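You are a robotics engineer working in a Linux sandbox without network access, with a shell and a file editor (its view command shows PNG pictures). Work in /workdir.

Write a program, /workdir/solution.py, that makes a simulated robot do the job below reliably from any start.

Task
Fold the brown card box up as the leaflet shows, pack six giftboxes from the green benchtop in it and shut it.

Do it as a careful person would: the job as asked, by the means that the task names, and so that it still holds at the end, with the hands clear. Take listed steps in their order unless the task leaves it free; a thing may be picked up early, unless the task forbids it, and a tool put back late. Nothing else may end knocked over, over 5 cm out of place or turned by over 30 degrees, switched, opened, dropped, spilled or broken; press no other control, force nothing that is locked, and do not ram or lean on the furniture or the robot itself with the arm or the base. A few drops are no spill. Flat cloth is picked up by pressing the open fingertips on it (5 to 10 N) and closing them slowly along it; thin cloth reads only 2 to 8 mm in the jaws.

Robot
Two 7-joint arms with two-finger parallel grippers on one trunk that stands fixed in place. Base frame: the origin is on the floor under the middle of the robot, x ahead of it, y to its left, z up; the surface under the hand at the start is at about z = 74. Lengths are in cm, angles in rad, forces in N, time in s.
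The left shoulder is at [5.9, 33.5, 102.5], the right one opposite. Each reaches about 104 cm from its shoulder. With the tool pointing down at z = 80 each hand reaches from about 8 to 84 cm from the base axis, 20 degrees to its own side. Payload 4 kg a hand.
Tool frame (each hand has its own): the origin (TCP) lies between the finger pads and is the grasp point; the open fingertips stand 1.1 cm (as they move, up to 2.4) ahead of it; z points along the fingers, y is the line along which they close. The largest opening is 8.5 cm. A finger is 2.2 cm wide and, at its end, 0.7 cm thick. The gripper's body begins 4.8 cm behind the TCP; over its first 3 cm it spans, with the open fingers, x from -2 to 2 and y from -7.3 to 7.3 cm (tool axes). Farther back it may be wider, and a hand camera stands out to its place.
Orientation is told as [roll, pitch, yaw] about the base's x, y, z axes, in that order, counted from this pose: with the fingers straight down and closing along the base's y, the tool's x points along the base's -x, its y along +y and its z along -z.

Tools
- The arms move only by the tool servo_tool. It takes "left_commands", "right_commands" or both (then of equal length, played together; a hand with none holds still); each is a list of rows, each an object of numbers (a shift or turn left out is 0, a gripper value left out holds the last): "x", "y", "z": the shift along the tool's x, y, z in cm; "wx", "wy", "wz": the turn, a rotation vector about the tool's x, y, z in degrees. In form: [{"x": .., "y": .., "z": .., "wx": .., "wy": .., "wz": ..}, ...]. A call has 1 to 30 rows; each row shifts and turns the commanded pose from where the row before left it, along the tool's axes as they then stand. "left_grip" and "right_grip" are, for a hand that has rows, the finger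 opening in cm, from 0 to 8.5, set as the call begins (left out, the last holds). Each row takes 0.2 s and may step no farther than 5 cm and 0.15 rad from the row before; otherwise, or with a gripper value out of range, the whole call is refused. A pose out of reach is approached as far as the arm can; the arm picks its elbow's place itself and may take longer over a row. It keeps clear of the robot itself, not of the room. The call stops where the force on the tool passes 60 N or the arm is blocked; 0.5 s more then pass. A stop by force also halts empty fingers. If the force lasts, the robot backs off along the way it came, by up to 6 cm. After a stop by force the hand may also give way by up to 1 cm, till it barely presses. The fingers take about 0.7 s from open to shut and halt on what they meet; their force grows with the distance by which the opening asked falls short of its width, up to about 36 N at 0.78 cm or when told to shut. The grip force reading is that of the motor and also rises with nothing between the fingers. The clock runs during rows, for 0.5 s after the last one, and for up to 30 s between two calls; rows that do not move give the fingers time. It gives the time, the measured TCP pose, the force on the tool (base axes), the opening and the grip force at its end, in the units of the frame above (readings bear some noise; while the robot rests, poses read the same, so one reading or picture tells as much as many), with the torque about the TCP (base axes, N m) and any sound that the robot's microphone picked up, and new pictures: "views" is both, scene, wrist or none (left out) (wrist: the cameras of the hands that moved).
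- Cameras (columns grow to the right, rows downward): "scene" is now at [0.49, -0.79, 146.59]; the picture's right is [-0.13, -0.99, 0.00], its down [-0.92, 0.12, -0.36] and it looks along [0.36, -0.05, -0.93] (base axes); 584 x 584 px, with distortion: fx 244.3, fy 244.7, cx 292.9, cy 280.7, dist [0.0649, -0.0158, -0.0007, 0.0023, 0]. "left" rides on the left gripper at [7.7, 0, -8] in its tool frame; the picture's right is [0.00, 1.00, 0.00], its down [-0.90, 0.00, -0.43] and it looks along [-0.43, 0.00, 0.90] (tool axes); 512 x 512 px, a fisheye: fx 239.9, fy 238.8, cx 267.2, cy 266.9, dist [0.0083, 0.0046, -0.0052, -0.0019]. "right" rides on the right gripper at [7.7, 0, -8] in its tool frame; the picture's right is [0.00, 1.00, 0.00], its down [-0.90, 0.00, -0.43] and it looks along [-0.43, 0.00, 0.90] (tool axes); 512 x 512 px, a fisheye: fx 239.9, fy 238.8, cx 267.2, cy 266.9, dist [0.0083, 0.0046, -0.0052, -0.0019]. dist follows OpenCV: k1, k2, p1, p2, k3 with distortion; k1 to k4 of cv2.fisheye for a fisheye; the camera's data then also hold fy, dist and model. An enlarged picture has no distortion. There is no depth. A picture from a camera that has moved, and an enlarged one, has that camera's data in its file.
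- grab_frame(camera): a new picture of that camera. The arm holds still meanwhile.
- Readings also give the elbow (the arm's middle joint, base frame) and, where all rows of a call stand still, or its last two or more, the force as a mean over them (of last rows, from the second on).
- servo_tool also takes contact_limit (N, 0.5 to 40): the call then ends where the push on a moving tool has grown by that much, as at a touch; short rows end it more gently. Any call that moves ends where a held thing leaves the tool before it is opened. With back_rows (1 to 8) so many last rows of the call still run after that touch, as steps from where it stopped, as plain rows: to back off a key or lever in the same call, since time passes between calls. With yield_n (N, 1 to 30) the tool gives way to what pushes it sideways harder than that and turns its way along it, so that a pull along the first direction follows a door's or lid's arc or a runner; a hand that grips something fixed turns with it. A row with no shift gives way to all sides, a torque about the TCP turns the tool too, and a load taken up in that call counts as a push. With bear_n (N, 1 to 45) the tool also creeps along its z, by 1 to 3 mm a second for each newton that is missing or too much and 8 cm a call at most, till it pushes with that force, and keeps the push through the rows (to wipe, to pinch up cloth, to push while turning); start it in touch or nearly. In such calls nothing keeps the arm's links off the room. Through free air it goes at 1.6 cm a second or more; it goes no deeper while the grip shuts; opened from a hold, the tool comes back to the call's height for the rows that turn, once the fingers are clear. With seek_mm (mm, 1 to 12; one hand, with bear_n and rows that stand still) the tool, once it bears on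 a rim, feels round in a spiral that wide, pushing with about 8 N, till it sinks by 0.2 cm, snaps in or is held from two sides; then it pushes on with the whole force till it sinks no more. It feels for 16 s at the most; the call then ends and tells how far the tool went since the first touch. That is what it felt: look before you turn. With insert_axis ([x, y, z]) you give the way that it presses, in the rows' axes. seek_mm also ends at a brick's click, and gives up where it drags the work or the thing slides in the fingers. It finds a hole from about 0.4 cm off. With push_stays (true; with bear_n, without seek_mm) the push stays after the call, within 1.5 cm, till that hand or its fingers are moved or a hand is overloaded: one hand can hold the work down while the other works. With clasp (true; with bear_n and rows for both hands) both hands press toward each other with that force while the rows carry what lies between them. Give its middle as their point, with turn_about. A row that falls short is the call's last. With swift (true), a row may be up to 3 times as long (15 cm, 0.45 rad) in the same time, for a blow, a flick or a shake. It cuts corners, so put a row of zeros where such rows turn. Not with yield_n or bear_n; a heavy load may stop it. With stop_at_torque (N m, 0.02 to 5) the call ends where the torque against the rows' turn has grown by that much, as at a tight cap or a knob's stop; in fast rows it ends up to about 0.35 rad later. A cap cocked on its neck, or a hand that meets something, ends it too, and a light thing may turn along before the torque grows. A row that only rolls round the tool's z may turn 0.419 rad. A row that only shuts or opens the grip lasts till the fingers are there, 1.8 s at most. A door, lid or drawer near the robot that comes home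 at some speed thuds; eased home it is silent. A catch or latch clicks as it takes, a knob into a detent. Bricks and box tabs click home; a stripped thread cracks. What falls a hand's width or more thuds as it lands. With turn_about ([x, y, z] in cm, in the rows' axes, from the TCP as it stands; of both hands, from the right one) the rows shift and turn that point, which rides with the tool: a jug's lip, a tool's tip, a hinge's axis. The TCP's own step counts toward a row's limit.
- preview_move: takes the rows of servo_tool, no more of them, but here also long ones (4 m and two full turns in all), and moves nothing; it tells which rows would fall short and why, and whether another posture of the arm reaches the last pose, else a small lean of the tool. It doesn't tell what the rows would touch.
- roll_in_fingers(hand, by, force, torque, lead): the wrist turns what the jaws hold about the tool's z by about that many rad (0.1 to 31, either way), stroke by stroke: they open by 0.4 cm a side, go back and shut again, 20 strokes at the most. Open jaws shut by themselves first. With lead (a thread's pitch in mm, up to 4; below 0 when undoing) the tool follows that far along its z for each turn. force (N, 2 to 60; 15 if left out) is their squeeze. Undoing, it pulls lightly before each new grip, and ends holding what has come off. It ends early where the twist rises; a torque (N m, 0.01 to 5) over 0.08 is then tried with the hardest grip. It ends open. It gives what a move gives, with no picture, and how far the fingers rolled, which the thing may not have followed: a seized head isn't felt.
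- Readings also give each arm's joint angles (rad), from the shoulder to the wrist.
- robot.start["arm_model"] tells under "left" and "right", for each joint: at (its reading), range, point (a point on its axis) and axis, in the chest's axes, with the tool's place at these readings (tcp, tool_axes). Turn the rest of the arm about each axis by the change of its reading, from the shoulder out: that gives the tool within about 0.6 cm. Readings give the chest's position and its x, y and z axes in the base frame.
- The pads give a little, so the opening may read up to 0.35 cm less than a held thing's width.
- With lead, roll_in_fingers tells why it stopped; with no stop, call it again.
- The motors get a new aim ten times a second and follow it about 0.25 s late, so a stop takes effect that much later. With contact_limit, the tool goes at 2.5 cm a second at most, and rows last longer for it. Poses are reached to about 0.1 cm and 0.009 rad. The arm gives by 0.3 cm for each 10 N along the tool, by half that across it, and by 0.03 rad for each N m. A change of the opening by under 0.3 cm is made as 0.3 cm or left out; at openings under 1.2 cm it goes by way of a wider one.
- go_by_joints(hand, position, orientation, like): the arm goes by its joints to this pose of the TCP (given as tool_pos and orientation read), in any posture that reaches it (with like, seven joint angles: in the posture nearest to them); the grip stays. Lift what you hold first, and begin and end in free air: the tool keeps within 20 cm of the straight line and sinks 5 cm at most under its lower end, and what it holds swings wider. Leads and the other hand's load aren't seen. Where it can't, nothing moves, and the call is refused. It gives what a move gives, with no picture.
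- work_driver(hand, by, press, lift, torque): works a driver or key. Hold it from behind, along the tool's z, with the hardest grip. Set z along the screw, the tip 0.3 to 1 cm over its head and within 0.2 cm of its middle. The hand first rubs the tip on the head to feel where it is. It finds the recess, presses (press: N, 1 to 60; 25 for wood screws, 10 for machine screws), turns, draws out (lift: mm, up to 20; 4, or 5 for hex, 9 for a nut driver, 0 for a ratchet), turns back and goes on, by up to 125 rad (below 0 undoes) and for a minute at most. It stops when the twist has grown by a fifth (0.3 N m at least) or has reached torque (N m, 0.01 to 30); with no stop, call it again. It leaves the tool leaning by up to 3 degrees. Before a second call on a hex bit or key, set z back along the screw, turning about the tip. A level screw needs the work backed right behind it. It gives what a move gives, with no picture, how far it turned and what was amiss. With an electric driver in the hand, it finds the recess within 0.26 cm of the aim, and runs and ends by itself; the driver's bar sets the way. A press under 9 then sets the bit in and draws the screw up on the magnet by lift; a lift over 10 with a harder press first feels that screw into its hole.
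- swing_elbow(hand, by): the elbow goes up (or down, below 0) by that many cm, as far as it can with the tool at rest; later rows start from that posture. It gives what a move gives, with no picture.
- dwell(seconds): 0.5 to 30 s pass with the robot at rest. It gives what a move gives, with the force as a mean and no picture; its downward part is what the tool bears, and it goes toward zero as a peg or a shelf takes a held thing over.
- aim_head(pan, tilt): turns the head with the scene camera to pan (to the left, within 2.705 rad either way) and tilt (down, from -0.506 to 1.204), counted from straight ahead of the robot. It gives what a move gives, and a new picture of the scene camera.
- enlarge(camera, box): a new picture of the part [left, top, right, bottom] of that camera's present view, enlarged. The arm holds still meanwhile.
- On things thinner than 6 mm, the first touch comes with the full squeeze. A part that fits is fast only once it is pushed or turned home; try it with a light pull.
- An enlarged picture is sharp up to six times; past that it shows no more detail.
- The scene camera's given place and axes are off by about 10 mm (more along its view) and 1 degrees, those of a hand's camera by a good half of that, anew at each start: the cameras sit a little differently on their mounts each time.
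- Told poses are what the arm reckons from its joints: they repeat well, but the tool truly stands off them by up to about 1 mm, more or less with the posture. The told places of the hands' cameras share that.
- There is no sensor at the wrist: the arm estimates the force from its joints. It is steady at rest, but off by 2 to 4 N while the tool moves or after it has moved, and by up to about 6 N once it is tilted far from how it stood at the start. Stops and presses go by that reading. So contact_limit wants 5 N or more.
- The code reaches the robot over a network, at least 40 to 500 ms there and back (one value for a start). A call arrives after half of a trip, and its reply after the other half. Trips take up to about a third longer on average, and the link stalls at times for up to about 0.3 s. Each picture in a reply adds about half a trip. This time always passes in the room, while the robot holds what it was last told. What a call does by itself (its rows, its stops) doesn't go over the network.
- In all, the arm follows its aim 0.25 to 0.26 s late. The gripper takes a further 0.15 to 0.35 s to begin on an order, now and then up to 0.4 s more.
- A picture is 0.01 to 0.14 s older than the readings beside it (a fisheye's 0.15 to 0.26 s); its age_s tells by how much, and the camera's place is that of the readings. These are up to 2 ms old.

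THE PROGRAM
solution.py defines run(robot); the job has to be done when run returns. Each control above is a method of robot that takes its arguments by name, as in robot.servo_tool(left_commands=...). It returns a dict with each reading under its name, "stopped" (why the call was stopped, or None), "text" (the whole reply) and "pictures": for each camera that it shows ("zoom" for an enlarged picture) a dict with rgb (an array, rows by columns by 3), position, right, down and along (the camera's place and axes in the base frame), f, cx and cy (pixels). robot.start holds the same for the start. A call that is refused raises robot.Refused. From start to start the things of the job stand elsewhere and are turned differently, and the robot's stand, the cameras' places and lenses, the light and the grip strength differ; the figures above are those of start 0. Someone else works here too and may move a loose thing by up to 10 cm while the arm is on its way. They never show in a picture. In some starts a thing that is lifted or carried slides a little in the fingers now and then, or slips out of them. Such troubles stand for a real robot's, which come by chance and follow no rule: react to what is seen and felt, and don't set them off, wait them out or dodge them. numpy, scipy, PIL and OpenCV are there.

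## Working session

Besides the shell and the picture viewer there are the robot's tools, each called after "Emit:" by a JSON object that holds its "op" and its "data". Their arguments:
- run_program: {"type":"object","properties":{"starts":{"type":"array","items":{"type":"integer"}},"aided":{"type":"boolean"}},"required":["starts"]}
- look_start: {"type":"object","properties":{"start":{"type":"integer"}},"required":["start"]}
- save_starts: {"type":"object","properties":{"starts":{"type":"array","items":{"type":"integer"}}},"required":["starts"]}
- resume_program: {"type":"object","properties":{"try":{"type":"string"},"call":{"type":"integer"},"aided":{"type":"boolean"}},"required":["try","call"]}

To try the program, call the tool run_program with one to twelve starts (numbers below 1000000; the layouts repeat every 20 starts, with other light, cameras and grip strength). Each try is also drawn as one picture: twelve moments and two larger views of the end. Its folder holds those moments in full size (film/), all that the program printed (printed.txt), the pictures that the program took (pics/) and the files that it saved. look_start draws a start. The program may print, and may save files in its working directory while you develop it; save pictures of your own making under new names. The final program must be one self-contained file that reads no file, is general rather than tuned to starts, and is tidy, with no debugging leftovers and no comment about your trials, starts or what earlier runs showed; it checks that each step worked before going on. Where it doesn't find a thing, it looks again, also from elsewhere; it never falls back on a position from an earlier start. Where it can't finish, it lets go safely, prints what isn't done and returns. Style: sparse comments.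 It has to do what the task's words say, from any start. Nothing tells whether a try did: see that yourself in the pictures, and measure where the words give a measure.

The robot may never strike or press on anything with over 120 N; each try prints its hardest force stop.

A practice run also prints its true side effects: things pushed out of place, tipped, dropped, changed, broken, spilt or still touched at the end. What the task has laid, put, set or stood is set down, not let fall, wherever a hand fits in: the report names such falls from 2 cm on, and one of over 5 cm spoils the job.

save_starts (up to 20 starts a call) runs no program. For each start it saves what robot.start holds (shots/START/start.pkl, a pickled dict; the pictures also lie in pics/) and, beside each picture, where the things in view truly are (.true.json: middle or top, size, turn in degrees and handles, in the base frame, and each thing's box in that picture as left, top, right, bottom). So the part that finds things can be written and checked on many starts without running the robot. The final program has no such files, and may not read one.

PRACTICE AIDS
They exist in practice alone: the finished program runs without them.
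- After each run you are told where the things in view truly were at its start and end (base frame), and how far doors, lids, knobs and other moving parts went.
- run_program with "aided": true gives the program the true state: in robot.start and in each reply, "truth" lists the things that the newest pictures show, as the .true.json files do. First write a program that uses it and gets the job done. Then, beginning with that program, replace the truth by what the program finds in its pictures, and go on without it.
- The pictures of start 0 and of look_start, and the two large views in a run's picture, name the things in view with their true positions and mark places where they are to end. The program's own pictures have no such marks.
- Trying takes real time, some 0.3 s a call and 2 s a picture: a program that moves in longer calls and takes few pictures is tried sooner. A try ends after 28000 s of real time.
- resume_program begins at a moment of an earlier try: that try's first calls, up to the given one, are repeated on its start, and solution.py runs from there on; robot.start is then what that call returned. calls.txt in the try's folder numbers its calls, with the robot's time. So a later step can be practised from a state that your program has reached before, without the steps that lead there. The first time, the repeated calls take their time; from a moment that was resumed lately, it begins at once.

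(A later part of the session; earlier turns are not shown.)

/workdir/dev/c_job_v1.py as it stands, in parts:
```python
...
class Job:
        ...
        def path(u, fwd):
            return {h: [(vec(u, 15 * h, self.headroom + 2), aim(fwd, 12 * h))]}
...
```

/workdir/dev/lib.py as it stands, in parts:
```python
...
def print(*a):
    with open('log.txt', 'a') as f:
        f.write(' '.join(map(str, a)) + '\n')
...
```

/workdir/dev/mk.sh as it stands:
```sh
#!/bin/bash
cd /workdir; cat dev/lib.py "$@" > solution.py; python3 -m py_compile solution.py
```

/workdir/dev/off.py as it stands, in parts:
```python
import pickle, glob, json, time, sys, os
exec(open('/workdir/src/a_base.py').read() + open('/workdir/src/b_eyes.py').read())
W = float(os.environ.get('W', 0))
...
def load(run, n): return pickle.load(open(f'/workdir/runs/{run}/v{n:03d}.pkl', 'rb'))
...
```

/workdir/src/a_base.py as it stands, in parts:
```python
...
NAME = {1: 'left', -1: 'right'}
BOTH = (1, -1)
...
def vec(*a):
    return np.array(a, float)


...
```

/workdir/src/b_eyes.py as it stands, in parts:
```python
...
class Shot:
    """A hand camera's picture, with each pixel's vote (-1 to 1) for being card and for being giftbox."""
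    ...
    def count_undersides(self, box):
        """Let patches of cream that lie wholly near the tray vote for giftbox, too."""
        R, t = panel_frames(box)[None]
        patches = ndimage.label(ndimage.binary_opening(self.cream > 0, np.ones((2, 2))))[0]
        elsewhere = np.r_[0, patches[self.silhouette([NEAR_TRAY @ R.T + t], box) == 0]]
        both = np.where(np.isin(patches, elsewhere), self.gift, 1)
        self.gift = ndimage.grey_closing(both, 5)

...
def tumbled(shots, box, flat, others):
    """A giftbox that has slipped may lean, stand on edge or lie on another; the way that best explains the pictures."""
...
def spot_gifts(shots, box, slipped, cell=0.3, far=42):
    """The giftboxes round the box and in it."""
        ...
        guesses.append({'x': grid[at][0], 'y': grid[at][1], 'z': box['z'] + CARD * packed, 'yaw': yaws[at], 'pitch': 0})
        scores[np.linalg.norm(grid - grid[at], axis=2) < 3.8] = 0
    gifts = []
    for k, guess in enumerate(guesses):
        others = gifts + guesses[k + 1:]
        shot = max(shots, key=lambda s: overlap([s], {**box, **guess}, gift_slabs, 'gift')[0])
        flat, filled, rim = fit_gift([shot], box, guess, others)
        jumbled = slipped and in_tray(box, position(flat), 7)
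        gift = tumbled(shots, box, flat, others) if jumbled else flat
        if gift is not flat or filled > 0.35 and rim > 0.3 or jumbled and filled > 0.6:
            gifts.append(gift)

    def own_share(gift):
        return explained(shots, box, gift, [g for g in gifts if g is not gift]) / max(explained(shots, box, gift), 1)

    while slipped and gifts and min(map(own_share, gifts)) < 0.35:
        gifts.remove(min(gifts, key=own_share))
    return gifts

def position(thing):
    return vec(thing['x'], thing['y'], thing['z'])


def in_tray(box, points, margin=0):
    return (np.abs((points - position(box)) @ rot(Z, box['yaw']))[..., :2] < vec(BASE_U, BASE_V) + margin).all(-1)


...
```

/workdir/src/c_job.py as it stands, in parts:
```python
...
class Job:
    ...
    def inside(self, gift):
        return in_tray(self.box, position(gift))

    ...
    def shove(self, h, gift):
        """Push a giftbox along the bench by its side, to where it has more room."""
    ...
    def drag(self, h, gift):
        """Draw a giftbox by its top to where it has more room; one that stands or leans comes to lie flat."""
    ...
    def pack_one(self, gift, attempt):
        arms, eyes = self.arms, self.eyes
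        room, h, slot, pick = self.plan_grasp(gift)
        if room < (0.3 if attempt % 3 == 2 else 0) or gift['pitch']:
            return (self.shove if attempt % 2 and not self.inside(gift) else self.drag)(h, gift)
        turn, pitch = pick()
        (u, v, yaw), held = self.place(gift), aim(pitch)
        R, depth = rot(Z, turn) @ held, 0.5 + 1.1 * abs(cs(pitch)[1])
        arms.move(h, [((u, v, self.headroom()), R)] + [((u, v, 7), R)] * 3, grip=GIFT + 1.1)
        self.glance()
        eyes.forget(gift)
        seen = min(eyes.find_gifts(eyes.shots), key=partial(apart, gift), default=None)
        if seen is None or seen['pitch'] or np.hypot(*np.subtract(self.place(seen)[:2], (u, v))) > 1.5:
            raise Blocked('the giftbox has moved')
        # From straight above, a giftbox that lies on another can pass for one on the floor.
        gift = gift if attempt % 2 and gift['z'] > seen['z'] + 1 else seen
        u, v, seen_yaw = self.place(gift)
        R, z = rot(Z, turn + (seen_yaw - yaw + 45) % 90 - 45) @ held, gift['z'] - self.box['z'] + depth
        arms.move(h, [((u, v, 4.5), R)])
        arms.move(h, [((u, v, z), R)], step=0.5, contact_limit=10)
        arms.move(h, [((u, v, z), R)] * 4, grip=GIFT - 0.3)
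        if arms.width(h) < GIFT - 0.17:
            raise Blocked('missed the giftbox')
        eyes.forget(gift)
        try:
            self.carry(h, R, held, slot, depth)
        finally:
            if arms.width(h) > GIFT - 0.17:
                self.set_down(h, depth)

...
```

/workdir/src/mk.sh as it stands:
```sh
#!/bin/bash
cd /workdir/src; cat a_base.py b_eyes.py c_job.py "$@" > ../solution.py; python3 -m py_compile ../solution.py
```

```bash
cd /workdir
python3 - <<'EOF'
p = 'src/b_eyes.py'
s = open(p).read()
a = """        gift = tumbled(shots, box, flat, others) if jumbled else flat
        if gift is not flat or filled > 0.35 and rim > 0.3 or jumbled and filled > 0.6:
"""
b = """        plain = filled > 0.35 and rim > 0.3
        gift = tumbled(shots, box, flat, others) if jumbled or slipped and plain else flat
        if plain or gift is not flat or jumbled and filled > 0.6:
"""
assert s.count(a) == 1
open('dev/b_eyes_v3b.py', 'w').write(s)
open(p, 'w').write(s.replace(a, b))
EOF
cat > dev/tumble_eval.py <<'EOF'
import sys, glob, os, json, pickle, collections, time
import numpy as np
from PIL import Image
from multiprocessing import Pool
ns = {}
exec(''.join(open(f'/workdir/src/{f}').read() for f in ('a_base.py', 'b_eyes.py', 'c_job.py')), ns)
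globals().update(ns)
def one(job):
    d, call, n = job
    v = pickle.load(open(f'{d}/v{call:03d}.pkl', 'rb')); box = v['box']; shots = []
    for h in BOTH:
        f = f'{d}/pics/{n + (h < 0):03d}_{NAME[h]}'
        p = {k: np.array(x) if isinstance(x, list) else x for k, x in json.load(open(f + '.json')).items()}
        p['rgb'] = np.array(Image.open(f + '.png').convert('RGB'))
        shots.append(Shot(h, p, v['width'][h])); shots[-1].count_undersides(box)
    t0 = time.process_time(); out = []
    for g in spot_gifts(shots, box, True):
        if in_tray(box, position(g), 7) or not v['gifts']: continue
        t = min(v['gifts'], key=lambda t: np.linalg.norm(vec(*t['centre']) - position(g) - 0.8 * Z))
        far = np.hypot(t['centre'][0] - g['x'], t['centre'][1] - g['y'])
        true = 'none' if far > 4 else 'edge' if 60 < t.get('tilt', 0) < 120 else 'lean' if 8 < t.get('tilt', 0) <= 60 else 'top' if t['centre'][2] > 76 else 'flat'
        seen = f"p{g['pitch']}" if g['pitch'] else 'top' if g['z'] > box['z'] + 1 else 'flat'
        out.append((true, seen, far, d[-12:], call))
    return out, time.process_time() - t0
jobs = []
for d in sorted(sum((glob.glob(f'/workdir/runs/{r}_start*') for r in sys.argv[1:]), [])):
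    nums = [int(os.path.basename(f)[:3]) for f in sorted(glob.glob(d + '/pics/*_left.png'))][1:]
    grabs = [int(l.split()[0]) for l in open(d + '/calls.txt') if 'grab_frame' in l]
    first = pickle.load(open(d + '/state12.pkl', 'rb'))['call']
    mine = [(d, grabs[2 * k + 1], n) for k, n in enumerate(nums) if grabs[2 * k + 1] >= first and os.path.exists(f'{d}/v{grabs[2 * k + 1]:03d}.pkl')]
    jobs += mine[:30]
with Pool(os.cpu_count()) as pool: res = pool.map(one, jobs)
rows = sum((r[0] for r in res), [])
print(len(jobs), 'views; max time', round(max(r[1] for r in res), 1))
for k, n in sorted(collections.Counter(r[:2] for r in rows).items()):
    sel = [r for r in rows if r[:2] == k]
    print(k, n, 'median err', round(float(np.median([r[2] for r in sel])), 2), [r[3:] for r in sel[:6]] if k[0] in ('flat', 'none') and k != ('flat', 'flat') else '')
EOF
nproc; OMP_NUM_THREADS=1 timeout 560 python3 dev/tumble_eval.py 073 079 080
```

```text
2multiprocessing.pool.RemoteTraceback: 
"""
Traceback (most recent call last):
  File "/workdir/dev/tumble_eval.py", line 13, in one
    p = {k: np.array(x) if isinstance(x, list) else x for k, x in json.load(open(f + '.json')).items()}
                                                                            ~~~~^^^^^^^^^^^^^
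FileNotFoundError: [Errno 2] No such file or directory: '/workdir/runs/080_start16/pics/323_right.json'
"""

The above exception was the direct cause of the following exception:

Traceback (most recent call last):
  File "/workdir/dev/tumble_eval.py", line 32, in <module>
    with Pool(os.cpu_count()) as pool: res = pool.map(one, jobs)
                                             ~~~~~~~~^^^^^^^^^^^
FileNotFoundError: [Errno 2] No such file or directory: '/workdir/runs/080_start16/pics/323_right.json'
```

```bash
cd /workdir && ls runs/080_start16/pics | grep -E "^3[1-3]" | tr '\n' ' '; ls runs/080_start16/pics/*_left.png | wc -l; grep -c grab_frame runs/080_start16/calls.txt; python3 - <<'EOF'
p = 'dev/tumble_eval.py'
s = open(p).read()
s = s.replace("and os.path.exists(f'{d}/v{grabs[2 * k + 1]:03d}.pkl')]", "and os.path.exists(f'{d}/v{grabs[2 * k + 1]:03d}.pkl') and os.path.exists(f'{d}/pics/{n + 1:03d}_right.json') and os.path.exists(f'{d}/pics/{n:03d}_left.json')]")
s = s.replace("jobs += mine[:30]", "jobs += mine[:16] if '/073_' in d else mine[:24]")
open(p, 'w').write(s)
EOF
OMP_NUM_THREADS=1 timeout 560 python3 dev/tumble_eval.py 073 079 080
```

```text
311_left.json 311_left.png 312_right.json 312_right.png 322_left.json 322_left.png 324_right.json 324_right.png 327_left.json 327_left.png 328_right.json 328_right.png 334_left.json 334_left.png 335_right.json 335_right.png 114
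227
344 views; max time 2.9
('edge', 'p65') 8 median err 0.55 
('edge', 'p90') 2 median err 0.25 
('flat', 'flat') 911 median err 0.16 
('lean', 'flat') 106 median err 0.36 
('lean', 'top') 1 median err 2.75 
('none', 'p40') 1 median err 18.65 [('073_start111', 290)]
('top', 'flat') 5 median err 0.55 
('top', 'top') 2 median err 0.21 
```

```bash
cd /workdir && python3 - <<'EOF'
p = 'src/c_job.py'
s = open(p).read()
a = "            return (self.shove if attempt % 2 and not self.inside(gift) else self.drag)(h, gift)\n"
b = """            by_side = attempt % 2 and gift['pitch'] < 50 and not self.inside(gift)
            return self.shove(h, gift) if by_side else self.drag(h, gift)
"""
assert s.count(a) == 1
open(p, 'w').write(s.replace(a, b))
EOF
src/mk.sh dbg.py x_exp.py && echo built
```

```text
built
```

Emit:
{"op": "run_program", "data": {"starts": [16,3,12,18,7], "aided": true}}

```text
start 16: the program ran to its end; ended at 814 s after 444 calls; force stops 0; side effects: none; picture: runs/081_start16/film.png
truly, at the start (base frame, cm): brown card box middle [38.1, 6.0, 74.1], turned -101.0 degrees; giftbox middle [28.3, -11.8, 74.8], turned -94.0 degrees; brown card box inside top [38.3, 5.9, 74.3], turned -101.0 degrees; giftbox middle [46.2, -16.3, 74.8], turned -72.0 degrees; giftbox middle [26.5, 32.0, 74.8], turned -82.0 degrees; giftbox middle [34.8, 29.2, 74.8], turned -80.0 degrees; giftbox middle [37.0, -14.2, 74.8], turned -82.0 degrees; giftbox middle [40.4, 35.7, 74.8], turned -106.0 degrees; brown card box right back ear middle [44.8, -7.6, 74.1], turned to 0.0 degrees (shut 90.0, open 0.0); brown card box right lid wing middle [53.7, -8.3, 74.1], turned to 0.0 degrees (shut 90.0, open 0.0); brown card box left side middle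 [40.3, 17.9, 74.1], turned to 0.0 degrees (shut 90.0, open 0.0); brown card box left back ear middle [49.2, 16.2, 74.1], turned to 0.0 degrees (shut 90.0, open 0.0); brown card box right side middle [35.9, -5.9, 74.1], turned to 0.0 degrees (shut 90.0, open 0.0); brown card box back wall middle [47.1, 4.3, 74.1], turned to -0.0 degrees (shut 90.0, open 0.0); brown card box left front ear middle [31.2, 19.5, 74.1], turned to 0.0 degrees (shut 90.0, open 0.0); brown card box lid middle [55.5, 2.7, 74.1], turned to 0.0 degrees (shut 90.0, open 0.0)
truly, at the end (base frame, cm): brown card box middle [37.5, 5.4, 74.1], turned -99.0 degrees; brown card box inside top [37.7, 5.4, 74.3], turned -99.0 degrees; brown card box left lid wing middle [39.6, 14.8, 76.3], turned to 95.7 degrees (shut 90.0, open 0.0); brown card box left side middle [39.2, 15.5, 76.1], turned to 89.6 degrees (shut 90.0, open 0.0); brown card box right lid wing middle [36.4, -4.1, 76.3], turned to 94.9 degrees (shut 90.0, open 0.0); brown card box right side middle [35.9, -4.6, 76.1], turned to 90.1 degrees (shut 90.0, open 0.0); brown card box lid middle [38.2, 5.3, 77.8], turned to 95.1 degrees (shut 90.0, open 0.0); brown card box back wall middle [44.7, 4.2, 76.1], turned to 87.0 degrees (shut 90.0, open 0.0); brown card box wall top middle [30.8, 6.6, 78.1], turned to 89.9 degrees (shut 90.0, open 0.0); brown card box lid flap middle [31.6, 6.4, 76.0], turned to 84.2 degrees (shut 90.0, open 0.0); brown card box inner wall middle [31.1, 6.5, 76.1], turned to 89.1 degrees (shut 90.0, open 0.0); brown card box front wall middle [30.4, 6.6, 76.1], turned to 89.2 degrees (shut 90.0, open 0.0); green earring card middle [36.8, -33.4, 77.5], turned -90.0 degrees; yellow earring card middle [42.6, -33.4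, 77.5], turned -90.0 degrees; yellow earring card middle [48.4, -33.4, 77.5], turned -90.0 degrees; red earring card middle [36.8, -40.0, 77.5], turned -90.0 degrees
truly, parts that move: brown card box right back ear turns from 90 (shut) to 0 (open) degrees: 0 at the start, -46.4 to 154.8 on the way, 89.3 at the end; brown card box right lid wing turns from 90 (shut) to 0 (open) degrees: 0 at the start, 0 to 159.6 on the way, 94.9 at the end; brown card box left side turns from 90 (shut) to 0 (open) degrees: 0 at the start, 0 to 150.2 on the way, 89.6 at the end; brown card box left back ear turns from 90 (shut) to 0 (open) degrees: 0 at the start, -44 to 152.7 on the way, 89.3 at the end; brown card box right side turns from 90 (shut) to 0 (open) degrees: 0 at the start, 0 to 150.8 on the way, 90.1 at the end; brown card box back wall turns from 90 (shut) to 0 (open) degrees: -0 at the start, -0.6 to 90.6 on the way, 87 at the end; brown card box left front ear turns from 90 (shut) to 0 (open) degrees: 0 at the start, -44 to 153.7 on the way, 89.5 at the end; brown card box lid turns from 90 (shut) to 0 (open) degrees: 0 at the start, -0.7 to 95.2 on the way, 95.1 at the end

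start 3: the program ran to its end; ended at 1513 s after 980 calls; force stops 0; side effects: giftbox was let fall 3 cm into its place; giftbox was let fall 2 cm into its place; picture: runs/081_start3/film.png
truly, at the start (base frame, cm): brown card box middle [51.9, -7.4, 74.1], turned -101.0 degrees; giftbox middle [49.1, 14.9, 74.8], turned -68.0 degrees; brown card box inside top [52.1, -7.4, 74.3], turned -101.0 degrees; giftbox middle [68.2, 7.6, 74.8], turned -95.0 degrees; giftbox middle [38.8, 15.4, 74.8], turned -97.0 degrees; giftbox middle [61.5, -26.5, 74.8], turned -87.0 degrees; giftbox middle [46.7, -25.7, 74.8], turned -110.0 degrees; giftbox middle [57.7, -32.7, 74.8], turned -94.0 degrees; brown card box left side middle [54.1, 4.5, 74.1], turned to 0.0 degrees (shut 90.0, open 0.0); brown card box left front ear middle [45.0, 6.2, 74.1], turned to 0.0 degrees (shut 90.0, open 0.0); brown card box left back ear middle [63.0, 2.9, 74.1], turned to 0.0 degrees (shut 90.0, open 0.0); brown card box front wall middle [42.9, -5.7, 74.1], turned to -0.0 degrees (shut 90.0, open 0.0); brown card box wall top middle [40.7, -5.3, 74.1], turned to -0.0 degrees (shut 90.0, open 0.0); brown card box back wall middle [60.9, -9.0, 74.1], turned to -0.0 degrees (shut 90.0, open 0.0); brown card box left lid wing middle [71.6, 0.3, 74.1], turned to 0.0 degrees (shut 90.0, open 0.0); brown card box inner wall middle [38.5, -4.9, 74.1], turned to 0.0 degrees (shut 90.0, open 0.0)
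truly, at the end (base frame, cm): brown card box middle [49.2, -7.8, 74.1], turned -99.0 degrees; giftbox middle [56.1, -32.5, 76.4], turned -110.0 degrees; brown card box inside top [49.4, -7.8, 74.3], turned -99.0 degrees; giftbox middle [44.2, 14.9, 76.1], turned -81.0 degrees; giftbox middle [52.5, -8.7, 75.1], turned -99.0 degrees; giftbox middle [53.3, -2.8, 75.1], turned -99.0 degrees; giftbox middle [46.7, -7.4, 75.1], turned -99.0 degrees; giftbox middle [57.7, -32.7, 74.8], turned -94.0 degrees; brown card box right lid wing middle [62.5, -19.6, 81.8], turned to 94.1 degrees (shut 90.0, open 0.0); brown card box left lid wing middle [65.5, -0.7, 81.8], turned to 94.4 degrees (shut 90.0, open 0.0); brown card box right back ear middle [54.8, -16.7, 76.1], turned to 88.3 degrees (shut 90.0, open 0.0); brown card box right side middle [47.6, -17.8, 76.1], turned to 89.8 degrees (shut 90.0, open 0.0); brown card box left back ear middle [57.3, -1.1, 76.1], turned to 86.1 degrees (shut 90.0, open 0.0); brown card box left side middle [50.8, 2.2, 76.1], turned to 90.1 degrees (shut 90.0, open 0.0); brown card box lid middle [64.6, -10.2, 80.5], turned to -0.7 degrees (shut 90.0, open 0.0); brown card box lid flap middle [69.5, -11.0, 86.0], turned to 67.6 degrees (shut 90.0, open 0.0)
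truly, parts that move: brown card box left side turns from 90 (shut) to 0 (open) degrees: 0 at the start, 0 to 150.9 on the way, 90.1 at the end; brown card box left front ear turns from 90 (shut) to 0 (open) degrees: 0 at the start, -46.5 to 152.9 on the way, 89.5 at the end; brown card box left back ear turns from 90 (shut) to 0 (open) degrees: 0 at the start, -46.4 to 149.9 on the way, 86.1 at the end; brown card box front wall turns from 90 (shut) to 0 (open) degrees: -0 at the start, -0 to 90.7 on the way, 89.3 at the end; brown card box wall top turns from 90 (shut) to 0 (open) degrees: -0 at the start, -0 to 98.1 on the way, 93.8 at the end; brown card box back wall turns from 90 (shut) to 0 (open) degrees: -0 at the start, -0.6 to 42.6 on the way, 37.4 at the end; brown card box left lid wing turns from 90 (shut) to 0 (open) degrees: 0 at the start, 0 to 158.7 on the way, 94.4 at the end; brown card box inner wall turns from 90 (shut) to 0 (open) degrees: 0 at the start, 0 to 108.6 on the way, 85.2 at the end

start 12: the program ran to its end; ended at 833 s after 447 calls; force stops 0; side effects: none; picture: runs/081_start12/film.png
truly, at the start (base frame, cm): brown card box middle [50.3, 2.7, 74.1], turned -105.0 degrees; giftbox middle [45.8, 27.0, 74.8], turned -107.0 degrees; brown card box inside top [50.5, 2.7, 74.3], turned -105.0 degrees; giftbox middle [56.3, -20.8, 74.8], turned -85.0 degrees; giftbox middle [54.1, 21.9, 74.8], turned -96.0 degrees; giftbox middle [47.2, -25.0, 74.8], turned -77.0 degrees; giftbox middle [67.4, 23.9, 74.8], turned -66.0 degrees; giftbox middle [38.9, -20.4, 74.8], turned -58.0 degrees; brown card box right back ear middle [55.9, -11.3, 74.1], turned to 0.0 degrees (shut 90.0, open 0.0); brown card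 box left front ear middle [44.6, 16.8, 74.1], turned to 0.0 degrees (shut 90.0, open 0.0); brown card box right side middle [47.2, -9.0, 74.1], turned to 0.0 degrees (shut 90.0, open 0.0); brown card box left side middle [53.5, 14.4, 74.1], turned to 0.0 degrees (shut 90.0, open 0.0); brown card box right lid wing middle [64.8, -12.8, 74.1], turned to 0.0 degrees (shut 90.0, open 0.0); green earring card middle [51.9, -43.4, 77.5], turned -90.0 degrees; brown card box right front ear middle [38.2, -6.5, 74.1], turned to 0.0 degrees (shut 90.0, open 0.0); yellow earring card middle [57.7, -43.4, 77.5], turned -90.0 degrees
truly, at the end (base frame, cm): brown card box middle [45.5, 3.8, 74.1], turned -105.0 degrees; brown card box inside top [45.7, 3.7, 74.3], turned -105.0 degrees; brown card box right lid wing middle [43.5, -5.6, 76.3], turned to 94.3 degrees (shut 90.0, open 0.0); brown card box right side middle [42.8, -6.0, 76.1], turned to 89.8 degrees (shut 90.0, open 0.0); brown card box left lid wing middle [48.6, 12.9, 76.3], turned to 93.7 degrees (shut 90.0, open 0.0); brown card box left side middle [48.3, 13.6, 76.1], turned to 89.9 degrees (shut 90.0, open 0.0); brown card box lid middle [46.2, 3.6, 77.8], turned to 95.3 degrees (shut 90.0, open 0.0); brown card box back wall middle [52.5, 1.8, 76.1], turned to 87.0 degrees (shut 90.0, open 0.0); brown card box wall top middle [38.9, 5.6, 78.1], turned to 89.3 degrees (shut 90.0, open 0.0); brown card box lid flap middle [39.7, 5.4, 76.0], turned to 84.1 degrees (shut 90.0, open 0.0); brown card box inner wall middle [39.3, 5.5, 76.2], turned to 89.7 degrees (shut 90.0, open 0.0); brown card box front wall middle [38.6, 5.7, 76.1], turned to 89.2 degrees (shut 90.0, open 0.0); green earring card middle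 [51.9, -43.4, 77.5], turned -90.0 degrees; yellow earring card middle [57.7, -43.4, 77.5], turned -90.0 degrees; yellow earring card middle [63.5, -43.4, 77.5], turned -90.0 degrees; red earring card middle [51.9, -50.0, 77.5], turned -90.0 degrees
truly, parts that move: brown card box right back ear turns from 90 (shut) to 0 (open) degrees: 0 at the start, -42.4 to 156.2 on the way, 89.3 at the end; brown card box left front ear turns from 90 (shut) to 0 (open) degrees: 0 at the start, -27.9 to 151.5 on the way, 89.5 at the end; brown card box right side turns from 90 (shut) to 0 (open) degrees: 0 at the start, 0 to 149.8 on the way, 89.8 at the end; brown card box left side turns from 90 (shut) to 0 (open) degrees: 0 at the start, 0 to 146.3 on the way, 89.9 at the end; brown card box right lid wing turns from 90 (shut) to 0 (open) degrees: 0 at the start, 0 to 158.7 on the way, 94.3 at the end; brown card box right front ear turns from 90 (shut) to 0 (open) degrees: 0 at the start, -42.5 to 154.5 on the way, 89.5 at the end; brown card box left back ear turns from 90 (shut) to 0 (open) degrees: 0 at the start, -27.9 to 151.5 on the way, 89.3 at the end; brown card box left lid wing turns from 90 (shut) to 0 (open) degrees: 0 at the start, 0 to 157.9 on the way, 93.7 at the end

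start 18: the program ran to its end; ended at 920 s after 461 calls; force stops 0; side effects: none; picture: runs/081_start18/film.png
truly, at the start (base frame, cm): brown card box middle [47.1, -13.1, 74.1], turned -63.0 degrees; giftbox middle [44.7, 10.0, 74.8], turned -57.0 degrees; brown card box inside top [47.2, -13.1, 74.3], turned -63.0 degrees; giftbox middle [68.7, -21.1, 74.8], turned -71.0 degrees; giftbox middle [53.4, 14.2, 74.8], turned -87.0 degrees; giftbox middle [35.4, 4.9, 74.8], turned -74.0 degrees; giftbox middle [44.7, -34.4, 74.8], turned -89.0 degrees; giftbox middle [33.9, -34.0, 74.8], turned -116.0 degrees; brown card box right front ear middle [44.3, -28.1, 74.1], turned to 0.0 degrees (shut 90.0, open 0.0); brown card box right side middle [52.5, -23.9, 74.1], turned to 0.0 degrees (shut 90.0, open 0.0); yellow earring card middle [52.7, -53.4, 77.5], turned -90.0 degrees; green earring card middle [46.9, -53.4, 77.5], turned -90.0 degrees; yellow earring card middle [58.5, -53.4, 77.5], turned -90.0 degrees; brown card box right back ear middle [60.6, -19.8, 74.1], turned to 0.0 degrees (shut 90.0, open 0.0); brown card box left lid wing middle [58.0, 4.9, 74.1], turned to 0.0 degrees (shut 90.0, open 0.0); brown card box front wall middle [38.9, -17.3, 74.1], turned to -0.0 degrees (shut 90.0, open 0.0)
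truly, at the end (base frame, cm): brown card box inside top [46.3, -12.5, 74.3], turned -63.0 degrees; brown card box left lid wing middle [42.2, -3.8, 76.3], turned to 94.5 degrees (shut 90.0, open 0.0); brown card box left side middle [41.5, -3.6, 76.1], turned to 90.0 degrees (shut 90.0, open 0.0); brown card box right lid wing middle [51.0, -20.9, 76.3], turned to 94.3 degrees (shut 90.0, open 0.0); brown card box right side middle [50.7, -21.6, 76.1], turned to 90.0 degrees (shut 90.0, open 0.0); brown card box lid middle [46.7, -12.3, 77.7], turned to 95.8 degrees (shut 90.0, open 0.0); brown card box back wall middle [52.6, -9.3, 76.1], turned to 87.0 degrees (shut 90.0, open 0.0); brown card box wall top middle [40.0, -15.7, 78.0], turned to 91.6 degrees (shut 90.0, open 0.0); brown card box lid flap middle [40.8, -15.3, 75.9], turned to 83.6 degrees (shut 90.0, open 0.0); brown card box inner wall middle [40.4, -15.6, 76.1], turned to 87.3 degrees (shut 90.0, open 0.0); brown card box front wall middle [39.7, -15.9, 76.1], turned to 89.2 degrees (shut 90.0, open 0.0); yellow earring card middle [58.5, -53.4, 77.5], turned -90.0 degrees; yellow earring card middle [52.7, -53.4, 77.5], turned -90.0 degrees; green earring card middle [46.9, -53.4, 77.5], turned -90.0 degrees; leaflet middle [87.6, -10.0, 87.3], turned -89.0 degrees; red earring card middle [58.5, -60.0, 77.5], turned -90.0 degrees
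truly, parts that move: brown card box right front ear turns from 90 (shut) to 0 (open) degrees: 0 at the start, -36 to 152.2 on the way, 89.5 at the end; brown card box right side turns from 90 (shut) to 0 (open) degrees: 0 at the start, 0 to 148.3 on the way, 90 at the end; brown card box right back ear turns from 90 (shut) to 0 (open) degrees: 0 at the start, -36 to 150.7 on the way, 89.3 at the end; brown card box left lid wing turns from 90 (shut) to 0 (open) degrees: 0 at the start, 0 to 159.6 on the way, 94.5 at the end; brown card box front wall turns from 90 (shut) to 0 (open) degrees: -0 at the start, -0 to 90.6 on the way, 89.2 at the end; brown card box left back ear turns from 90 (shut) to 0 (open) degrees: 0 at the start, -40.1 to 151.5 on the way, 89.3 at the end; brown card box right lid wing turns from 90 (shut) to 0 (open) degrees: 0 at the start, 0 to 159.3 on the way, 94.3 at the end; brown card box left side turns from 90 (shut) to 0 (open) degrees: 0 at the start, 0 to 149.2 on the way, 90 at the end

start 7: the program ran to its end; ended at 853 s after 426 calls; force stops 0; side effects: none; picture: runs/081_start7/film.png
truly, at the start (base frame, cm): brown card box middle [43.0, 8.8, 74.1], turned -80.0 degrees; giftbox middle [39.7, 29.8, 74.8], turned -84.0 degrees; brown card box inside top [43.2, 8.8, 74.3], turned -80.0 degrees; giftbox middle [34.9, -15.5, 74.8], turned -103.0 degrees; giftbox middle [60.5, -8.2, 74.8], turned -106.0 degrees; giftbox middle [44.5, -21.3, 74.8], turned -107.0 degrees; giftbox middle [48.9, 32.5, 74.8], turned -73.0 degrees; giftbox middle [28.8, 28.6, 74.8], turned -114.0 degrees; brown card box left back ear middle [49.9, 22.2, 74.1], turned to 0.0 degrees (shut 90.0, open 0.0); brown card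 box left lid wing middle [58.8, 22.8, 74.1], turned to 0.0 degrees (shut 90.0, open 0.0); brown card box right back ear middle [53.9, -1.6, 74.1], turned to 0.0 degrees (shut 90.0, open 0.0); brown card box right side middle [45.0, -3.2, 74.1], turned to 0.0 degrees (shut 90.0, open 0.0); brown card box left side middle [41.0, 20.7, 74.1], turned to 0.0 degrees (shut 90.0, open 0.0); yellow earring card middle [53.4, -38.4, 77.5], turned -90.0 degrees; yellow earring card middle [47.6, -38.4, 77.5], turned -90.0 degrees; brown card box right lid wing middle [62.6, 0.8, 74.1], turned to 0.0 degrees (shut 90.0, open 0.0)
truly, at the end (base frame, cm): brown card box inside top [42.4, 8.4, 74.3], turned -79.0 degrees; brown card box left lid wing middle [41.0, 17.9, 76.4], turned to 94.7 degrees (shut 90.0, open 0.0); brown card box left side middle [40.4, 18.4, 76.1], turned to 89.7 degrees (shut 90.0, open 0.0); brown card box right lid wing middle [44.5, -1.0, 76.4], turned to 94.5 degrees (shut 90.0, open 0.0); brown card box right side middle [44.1, -1.6, 76.1], turned to 90.1 degrees (shut 90.0, open 0.0); brown card box lid middle [42.9, 8.5, 77.8], turned to 94.9 degrees (shut 90.0, open 0.0); brown card box back wall middle [49.4, 9.7, 76.1], turned to 86.9 degrees (shut 90.0, open 0.0); brown card box wall top middle [35.5, 7.1, 78.0], turned to 93.8 degrees (shut 90.0, open 0.0); brown card box lid flap middle [36.3, 7.3, 76.1], turned to 84.5 degrees (shut 90.0, open 0.0); brown card box inner wall middle [35.9, 7.2, 76.1], turned to 85.1 degrees (shut 90.0, open 0.0); brown card box front wall middle [35.2, 7.1, 76.1], turned to 89.2 degrees (shut 90.0, open 0.0); yellow earring card middle [47.6, -38.4, 77.5], turned -90.0 degrees; yellow earring card middle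 [53.4, -38.4, 77.5], turned -90.0 degrees; leaflet middle [80.7, 8.4, 87.3], turned -84.0 degrees; green earring card middle [41.8, -38.4, 77.5], turned -90.0 degrees; green earring card middle [47.6, -45.0, 77.5], turned -90.0 degrees
truly, parts that move: brown card box left back ear turns from 90 (shut) to 0 (open) degrees: 0 at the start, -43.6 to 152.2 on the way, 89.3 at the end; brown card box left lid wing turns from 90 (shut) to 0 (open) degrees: 0 at the start, 0 to 159.1 on the way, 94.7 at the end; brown card box right back ear turns from 90 (shut) to 0 (open) degrees: 0 at the start, -42.6 to 151 on the way, 89.3 at the end; brown card box right side turns from 90 (shut) to 0 (open) degrees: 0 at the start, 0 to 149.9 on the way, 90.1 at the end; brown card box left side turns from 90 (shut) to 0 (open) degrees: 0 at the start, 0 to 150.1 on the way, 89.7 at the end; brown card box right lid wing turns from 90 (shut) to 0 (open) degrees: 0 at the start, 0 to 158.9 on the way, 94.5 at the end; brown card box left front ear turns from 90 (shut) to 0 (open) degrees: 0 at the start, -43.6 to 151.8 on the way, 89.5 at the end; brown card box back wall turns from 90 (shut) to 0 (open) degrees: -0 at the start, -0.6 to 90.6 on the way, 86.9 at the end
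```

```bash
cd /workdir; src/mk.sh && cp solution.py dev/final_v3.py && echo "clean v3c built"; for d in runs/081_start*; do f=$d/log.txt; echo "$d $(grep -E 'DONE|CRASH' $f | cut -c1-90) drags $(grep -c '^!   drag' $f) shoves $(grep -c '^!   shove' $f) retreats $(grep -c RETREAT $f) | $(grep -A3 TANGLE $f | grep odd | cut -c8-60 | tr '\n' ';')"; done
```

```text
clean v3c built
runs/081_start12 !DONE 447 calls 994s S:90/90 EF:90/90 EB:89/89 F:89/89/90 B:87/95/84 W:94/94 drags 1 shoves 0 retreats 4 |  (-4.0 19.7 2.1) t43; (-4.0 19.7 2.1) t43 (4.9 -27.7 1.8) t24;
runs/081_start16 !DONE 444 calls 1029s S:90/90 EF:90/90 EB:89/89 F:89/90/89 B:87/95/84 W:96/95 drags 1 shoves 0 retreats 2 | 
runs/081_start18 !DONE 461 calls 1121s S:90/90 EF:90/90 EB:89/89 F:89/92/87 B:87/96/84 W:94/94 drags 2 shoves 0 retreats 3 |  (5.0 20.2 1.8) t24;
runs/081_start3 !CRASH ['ensure:1326', 'pack:1215'] GiveUp('only 3 giftboxes are in the box') drags 0 shoves 0 retreats 39 | 
runs/081_start7 !DONE 426 calls 1059s S:90/90 EF:90/90 EB:89/89 F:89/94/85 B:87/95/84 W:95/94 drags 1 shoves 1 retreats 3 |  (-8.6 -23.5 1.9) t32; (-8.7 -23.5 1.9) t32 (-8.2 19.4 2.2) t29;
```

```bash
cd /workdir && ls runs | tail -12 && sed -n '/-- step 12/,$p' runs/081_start3/log.txt | grep '^!' | head -80
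```

```text
079_start10
079_start16
079_start17
079_start19
079_start9
080_start16
080_start9
081_start12
081_start16
081_start18
081_start3
081_start7
!TANGLE -1 (10.8 -23.3 0.0)
!RETREAT ['pack:1207', 'pack_one:1157', 'x_carry:1494'] tangle
!   odd (10.6 -23.2 2.5) t0
!TANGLE 1 (-11.5 20.4 0.0)
!RETREAT ['pack:1207', 'pack_one:1157', 'x_carry:1494'] tangle
!   odd (10.6 -23.2 2.5) t0 (-10.9 20.5 2.2) t30
!RETREAT ['pack:1207', 'pack_one:1145'] the giftbox has moved
!   odd (10.6 -23.2 2.5) t0 (-10.9 20.5 2.2) t30
!RETREAT ['pack:1207', 'pack_one:1145'] the giftbox has moved
!   odd (10.6 -23.2 2.5) t0 (-10.9 20.5 2.2) t30
!   odd (10.6 -23.2 2.5) t0 (-11.0 20.5 2.2) t30
!   odd (10.6 -23.2 2.5) t0 (-8.4 21.8 2.2) t90
!RETREAT ['pack:1207', 'pack_one:1145'] the giftbox has moved
!   odd (10.6 -23.2 2.5) t0 (-8.4 21.8 2.2) t90
!RETREAT ['pack:1207', 'pack_one:1145'] the giftbox has moved
!   odd (10.6 -23.2 2.5) t0 (-8.4 21.8 2.2) t90
!RETREAT ['pack:1207', 'pack_one:1145'] the giftbox has moved
!   odd (10.6 -23.2 2.5) t0 (-8.4 21.9 2.2) t90
!   odd (10.6 -23.2 2.5) t0 (-8.4 21.8 2.2) t90
!RETREAT ['pack:1207', 'pack_one:1145'] the giftbox has moved
!   odd (10.5 -23.2 2.5) t0 (-8.4 21.8 2.2) t90
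!RETREAT ['pack:1207', 'pack_one:1145'] the giftbox has moved
!   odd (10.5 -23.2 2.5) t0 (-8.4 21.9 2.2) t90
!RETREAT ['pack:1207', 'pack_one:1145'] the giftbox has moved
!   odd (10.5 -23.2 2.5) t0 (-8.4 21.8 2.2) t90
!RETREAT ['pack:1207', 'pack_one:1145'] the giftbox has moved
!   odd (10.5 -23.2 2.5) t0 (-8.4 21.8 2.2) t90
!RETREAT ['pack:1207', 'pack_one:1145'] the giftbox has moved
!   odd (10.5 -23.2 2.5) t0 (-8.4 21.8 2.2) t90
!RETREAT ['pack:1207', 'pack_one:1145'] the giftbox has moved
!   odd (10.6 -23.2 2.5) t0 (-8.4 21.9 2.2) t90
!RETREAT ['pack:1207', 'pack_one:1145'] the giftbox has moved
!   odd (10.6 -23.2 2.5) t0 (-8.4 21.8 2.2) t90
!RETREAT ['pack:1207', 'pack_one:1145'] the giftbox has moved
!   odd (10.5 -23.2 2.5) t0 (-8.4 21.9 2.2) t90
!RETREAT ['pack:1207', 'pack_one:1145'] the giftbox has moved
!   odd (10.5 -23.2 2.5) t0 (-8.4 21.9 2.2) t90
!RETREAT ['pack:1207', 'pack_one:1145'] the giftbox has moved
!   odd (10.5 -23.2 2.5) t0 (-8.4 21.8 2.2) t90
!RETREAT ['pack:1207', 'pack_one:1145'] the giftbox has moved
!   odd (10.5 -23.2 2.5) t0 (-8.4 21.9 2.2) t90
!RETREAT ['pack:1207', 'pack_one:1145'] the giftbox has moved
!   odd (10.5 -23.2 2.5) t0 (-8.4 21.9 2.2) t90
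!RETREAT ['pack:1207', 'pack_one:1145'] the giftbox has moved
!   odd (10.6 -23.2 2.5) t0 (-8.4 21.8 2.2) t90
!RETREAT ['pack:1207', 'pack_one:1145'] the giftbox has moved
!   odd (10.5 -23.2 2.5) t0 (-8.4 21.9 2.2) t90
!RETREAT ['pack:1207', 'pack_one:1145'] the giftbox has moved
!   odd (10.6 -23.2 2.5) t0 (-8.4 21.8 2.2) t90
!RETREAT ['pack:1207', 'pack_one:1145'] the giftbox has moved
!   odd (10.5 -23.2 2.5) t0 (-8.4 21.9 2.2) t90
!RETREAT ['pack:1207', 'pack_one:1145'] the giftbox has moved
!   odd (10.5 -23.2 2.5) t0 (-8.4 21.9 2.2) t90
!RETREAT ['pack:1207', 'pack_one:1145'] the giftbox has moved
!   odd (10.5 -23.2 2.5) t0 (-8.4 21.9 2.2) t90
!RETREAT ['pack:1207', 'pack_one:1145'] the giftbox has moved
!   odd (10.6 -23.2 2.5) t0 (-8.4 21.9 2.2) t90
!RETREAT ['pack:1207', 'pack_one:1145'] the giftbox has moved
!   odd (10.5 -23.2 2.5) t0 (-8.4 21.9 2.2) t90
!RETREAT ['pack:1207', 'pack_one:1145'] the giftbox has moved
!   odd (10.5 -23.2 2.5) t0 (-8.4 21.8 2.2) t90
!RETREAT ['pack:1207', 'pack_one:1145'] the giftbox has moved
!   odd (10.5 -23.2 2.5) t0 (-8.4 21.8 2.2) t90
!RETREAT ['pack:1207', 'pack_one:1145'] the giftbox has moved
!   odd (10.5 -23.2 2.5) t0 (-8.4 21.9 2.2) t90
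!RETREAT ['pack:1207', 'pack_one:1145'] the giftbox has moved
!   odd (10.5 -23.2 2.5) t0 (-8.4 21.9 2.2) t90
!RETREAT ['pack:1207', 'pack_one:1145'] the giftbox has moved
!   odd (10.5 -23.2 2.5) t0 (-8.4 21.8 2.2) t90
!RETREAT ['pack:1207', 'pack_one:1145'] the giftbox has moved
!   odd (10.6 -23.2 2.5) t0 (-8.4 21.8 2.2) t90
!RETREAT ['pack:1207', 'pack_one:1145'] the giftbox has moved
!   odd (10.5 -23.2 2.5) t0 (-8.4 21.8 2.2) t90
!RETREAT ['pack:1207', 'pack_one:1145'] the giftbox has moved
!   odd (10.6 -23.2 2.5) t0 (-8.4 21.8 2.2) t90
!RETREAT ['pack:1207', 'pack_one:1145'] the giftbox has moved
!   odd (10.5 -23.2 2.5) t0 (-8.4 21.9 2.2) t90
!RETREAT ['pack:1207', 'pack_one:1145'] the giftbox has moved
!   odd (10.6 -23.2 2.5) t0 (-8.4 21.9 2.2) t90
!RETREAT ['pack:1207', 'pack_one:1145'] the giftbox has moved
```

```bash
cd /workdir && wc -l src/*.py && cat src/mk.sh && grep -n 'def ' src/c_job.py
```

```text
  226 src/a_base.py
  394 src/b_eyes.py
  729 src/c_job.py
  127 src/dbg.py
    7 src/res.py
   29 src/res_clean.py
    3 src/x_curl.py
   14 src/x_drop.py
   30 src/x_exp.py
   17 src/x_lift.py
   21 src/x_peek.py
    3 src/x_res.py
   10 src/x_show.py
 1610 total
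#!/bin/bash
cd /workdir/src; cat a_base.py b_eyes.py c_job.py "$@" > ../solution.py; python3 -m py_compile ../solution.py
10:    def __init__(self, robot):
19:    def set_frame(self):
23:    def local(self, points):
26:    def place(self, gift):
30:    def clearance(self, spots, gifts):
38:    def headroom(self):
41:    def park(self, hands, u, higher=0):
44:        def perch(h, u, fwd):
52:    def look(self, u, free=(), sprung=()):
66:    def glance(self):
75:    def hold(self, h, u, v, fwd=0, newtons=34, height=CARD):
82:    def on_rim(self, h, fwd=0):
85:    def hold_rim(self, h):
90:    def retreat(self):
100:    def view(self, u, v, z, fwd, side, yaw):
105:    def survey(self):
135:    def panel_paths(self, h, u, hinge, length, fwd):
140:        def flat(gap, z, lean=0):
143:        def under(a, r, lean, push=0.0, dz=0.0):
148:        def over(a):
155:    def raise_panel(self, h, name, places, hinge, length, top):
156:        def paths(u, fwd):
161:        def room(u):
189:    def raise_side(self, h):
193:    def raise_wing(self, h):
198:    def fold_ear(self, h, end, top=160):
199:        def sweep(a, inward, z=0.65):
213:    def fold_ears(self, h):
222:    def tilt_poses(self, holds, motion, back=0.0):
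232:    def plan_tilt(self, plans):
234:        def paths(motion, holds):
244:    def take_sides(self, holds, start):
253:    def swing(self, paths):
262:    def tilt(self, plans):
276:    def lift_front(self, top=72):
284:    def front_paths(self, h, limit, side):
286:        def turn(u, lean):
290:        def shut(u, z):
294:        def bend(a):
302:        def pad(u, z, lean, opening=4.2):
309:    def lock_front(self):
310:        def paths(h, limit, side):
367:    def raise_back(self, top=88, stay=47):
373:        def plan(goal):
384:    def lower_tray(self):
385:        def later(shift, h):
394:    def flap_crease(self, back, lid=0.0):
397:    def fold_flap(self):
403:        def pinch(h, side, share, gap):
408:        def paths(h, side):
432:    def inside(self, gift):
435:    def others(self, gift):
438:    def obstacles(self, gift):
442:    def plan_grasp(self, gift):
449:        def paths(turn, pitch):
453:        def free(turn, pitch):
463:    def merit(self, gift, shift):
471:    def shove(self, h, gift):
490:    def drag(self, h, gift):
511:    def pack_one(self, gift, attempt):
542:    def carry(self, h, R, held, slot, depth):
558:    def set_down(self, h, depth):
565:    def astray(self):
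567:        def needs_moving(gift):
576:    def pack(self):
599:    def clamp(self, h, rise, gap=0.0):
604:    def shut_reach(self, h, fwd=20):
608:    def tuck_flap(self, h, fwd):
613:        def behind(a):
618:        def on_crease(rise):
621:        def on_flap(rise, bend):
658:    def shut(self):
676:    def steps(self):
695:    def amiss(self, u, goal, sprung):
703:    def ensure(self, action, u, goal, sprung=()):
718:def run(robot):
```

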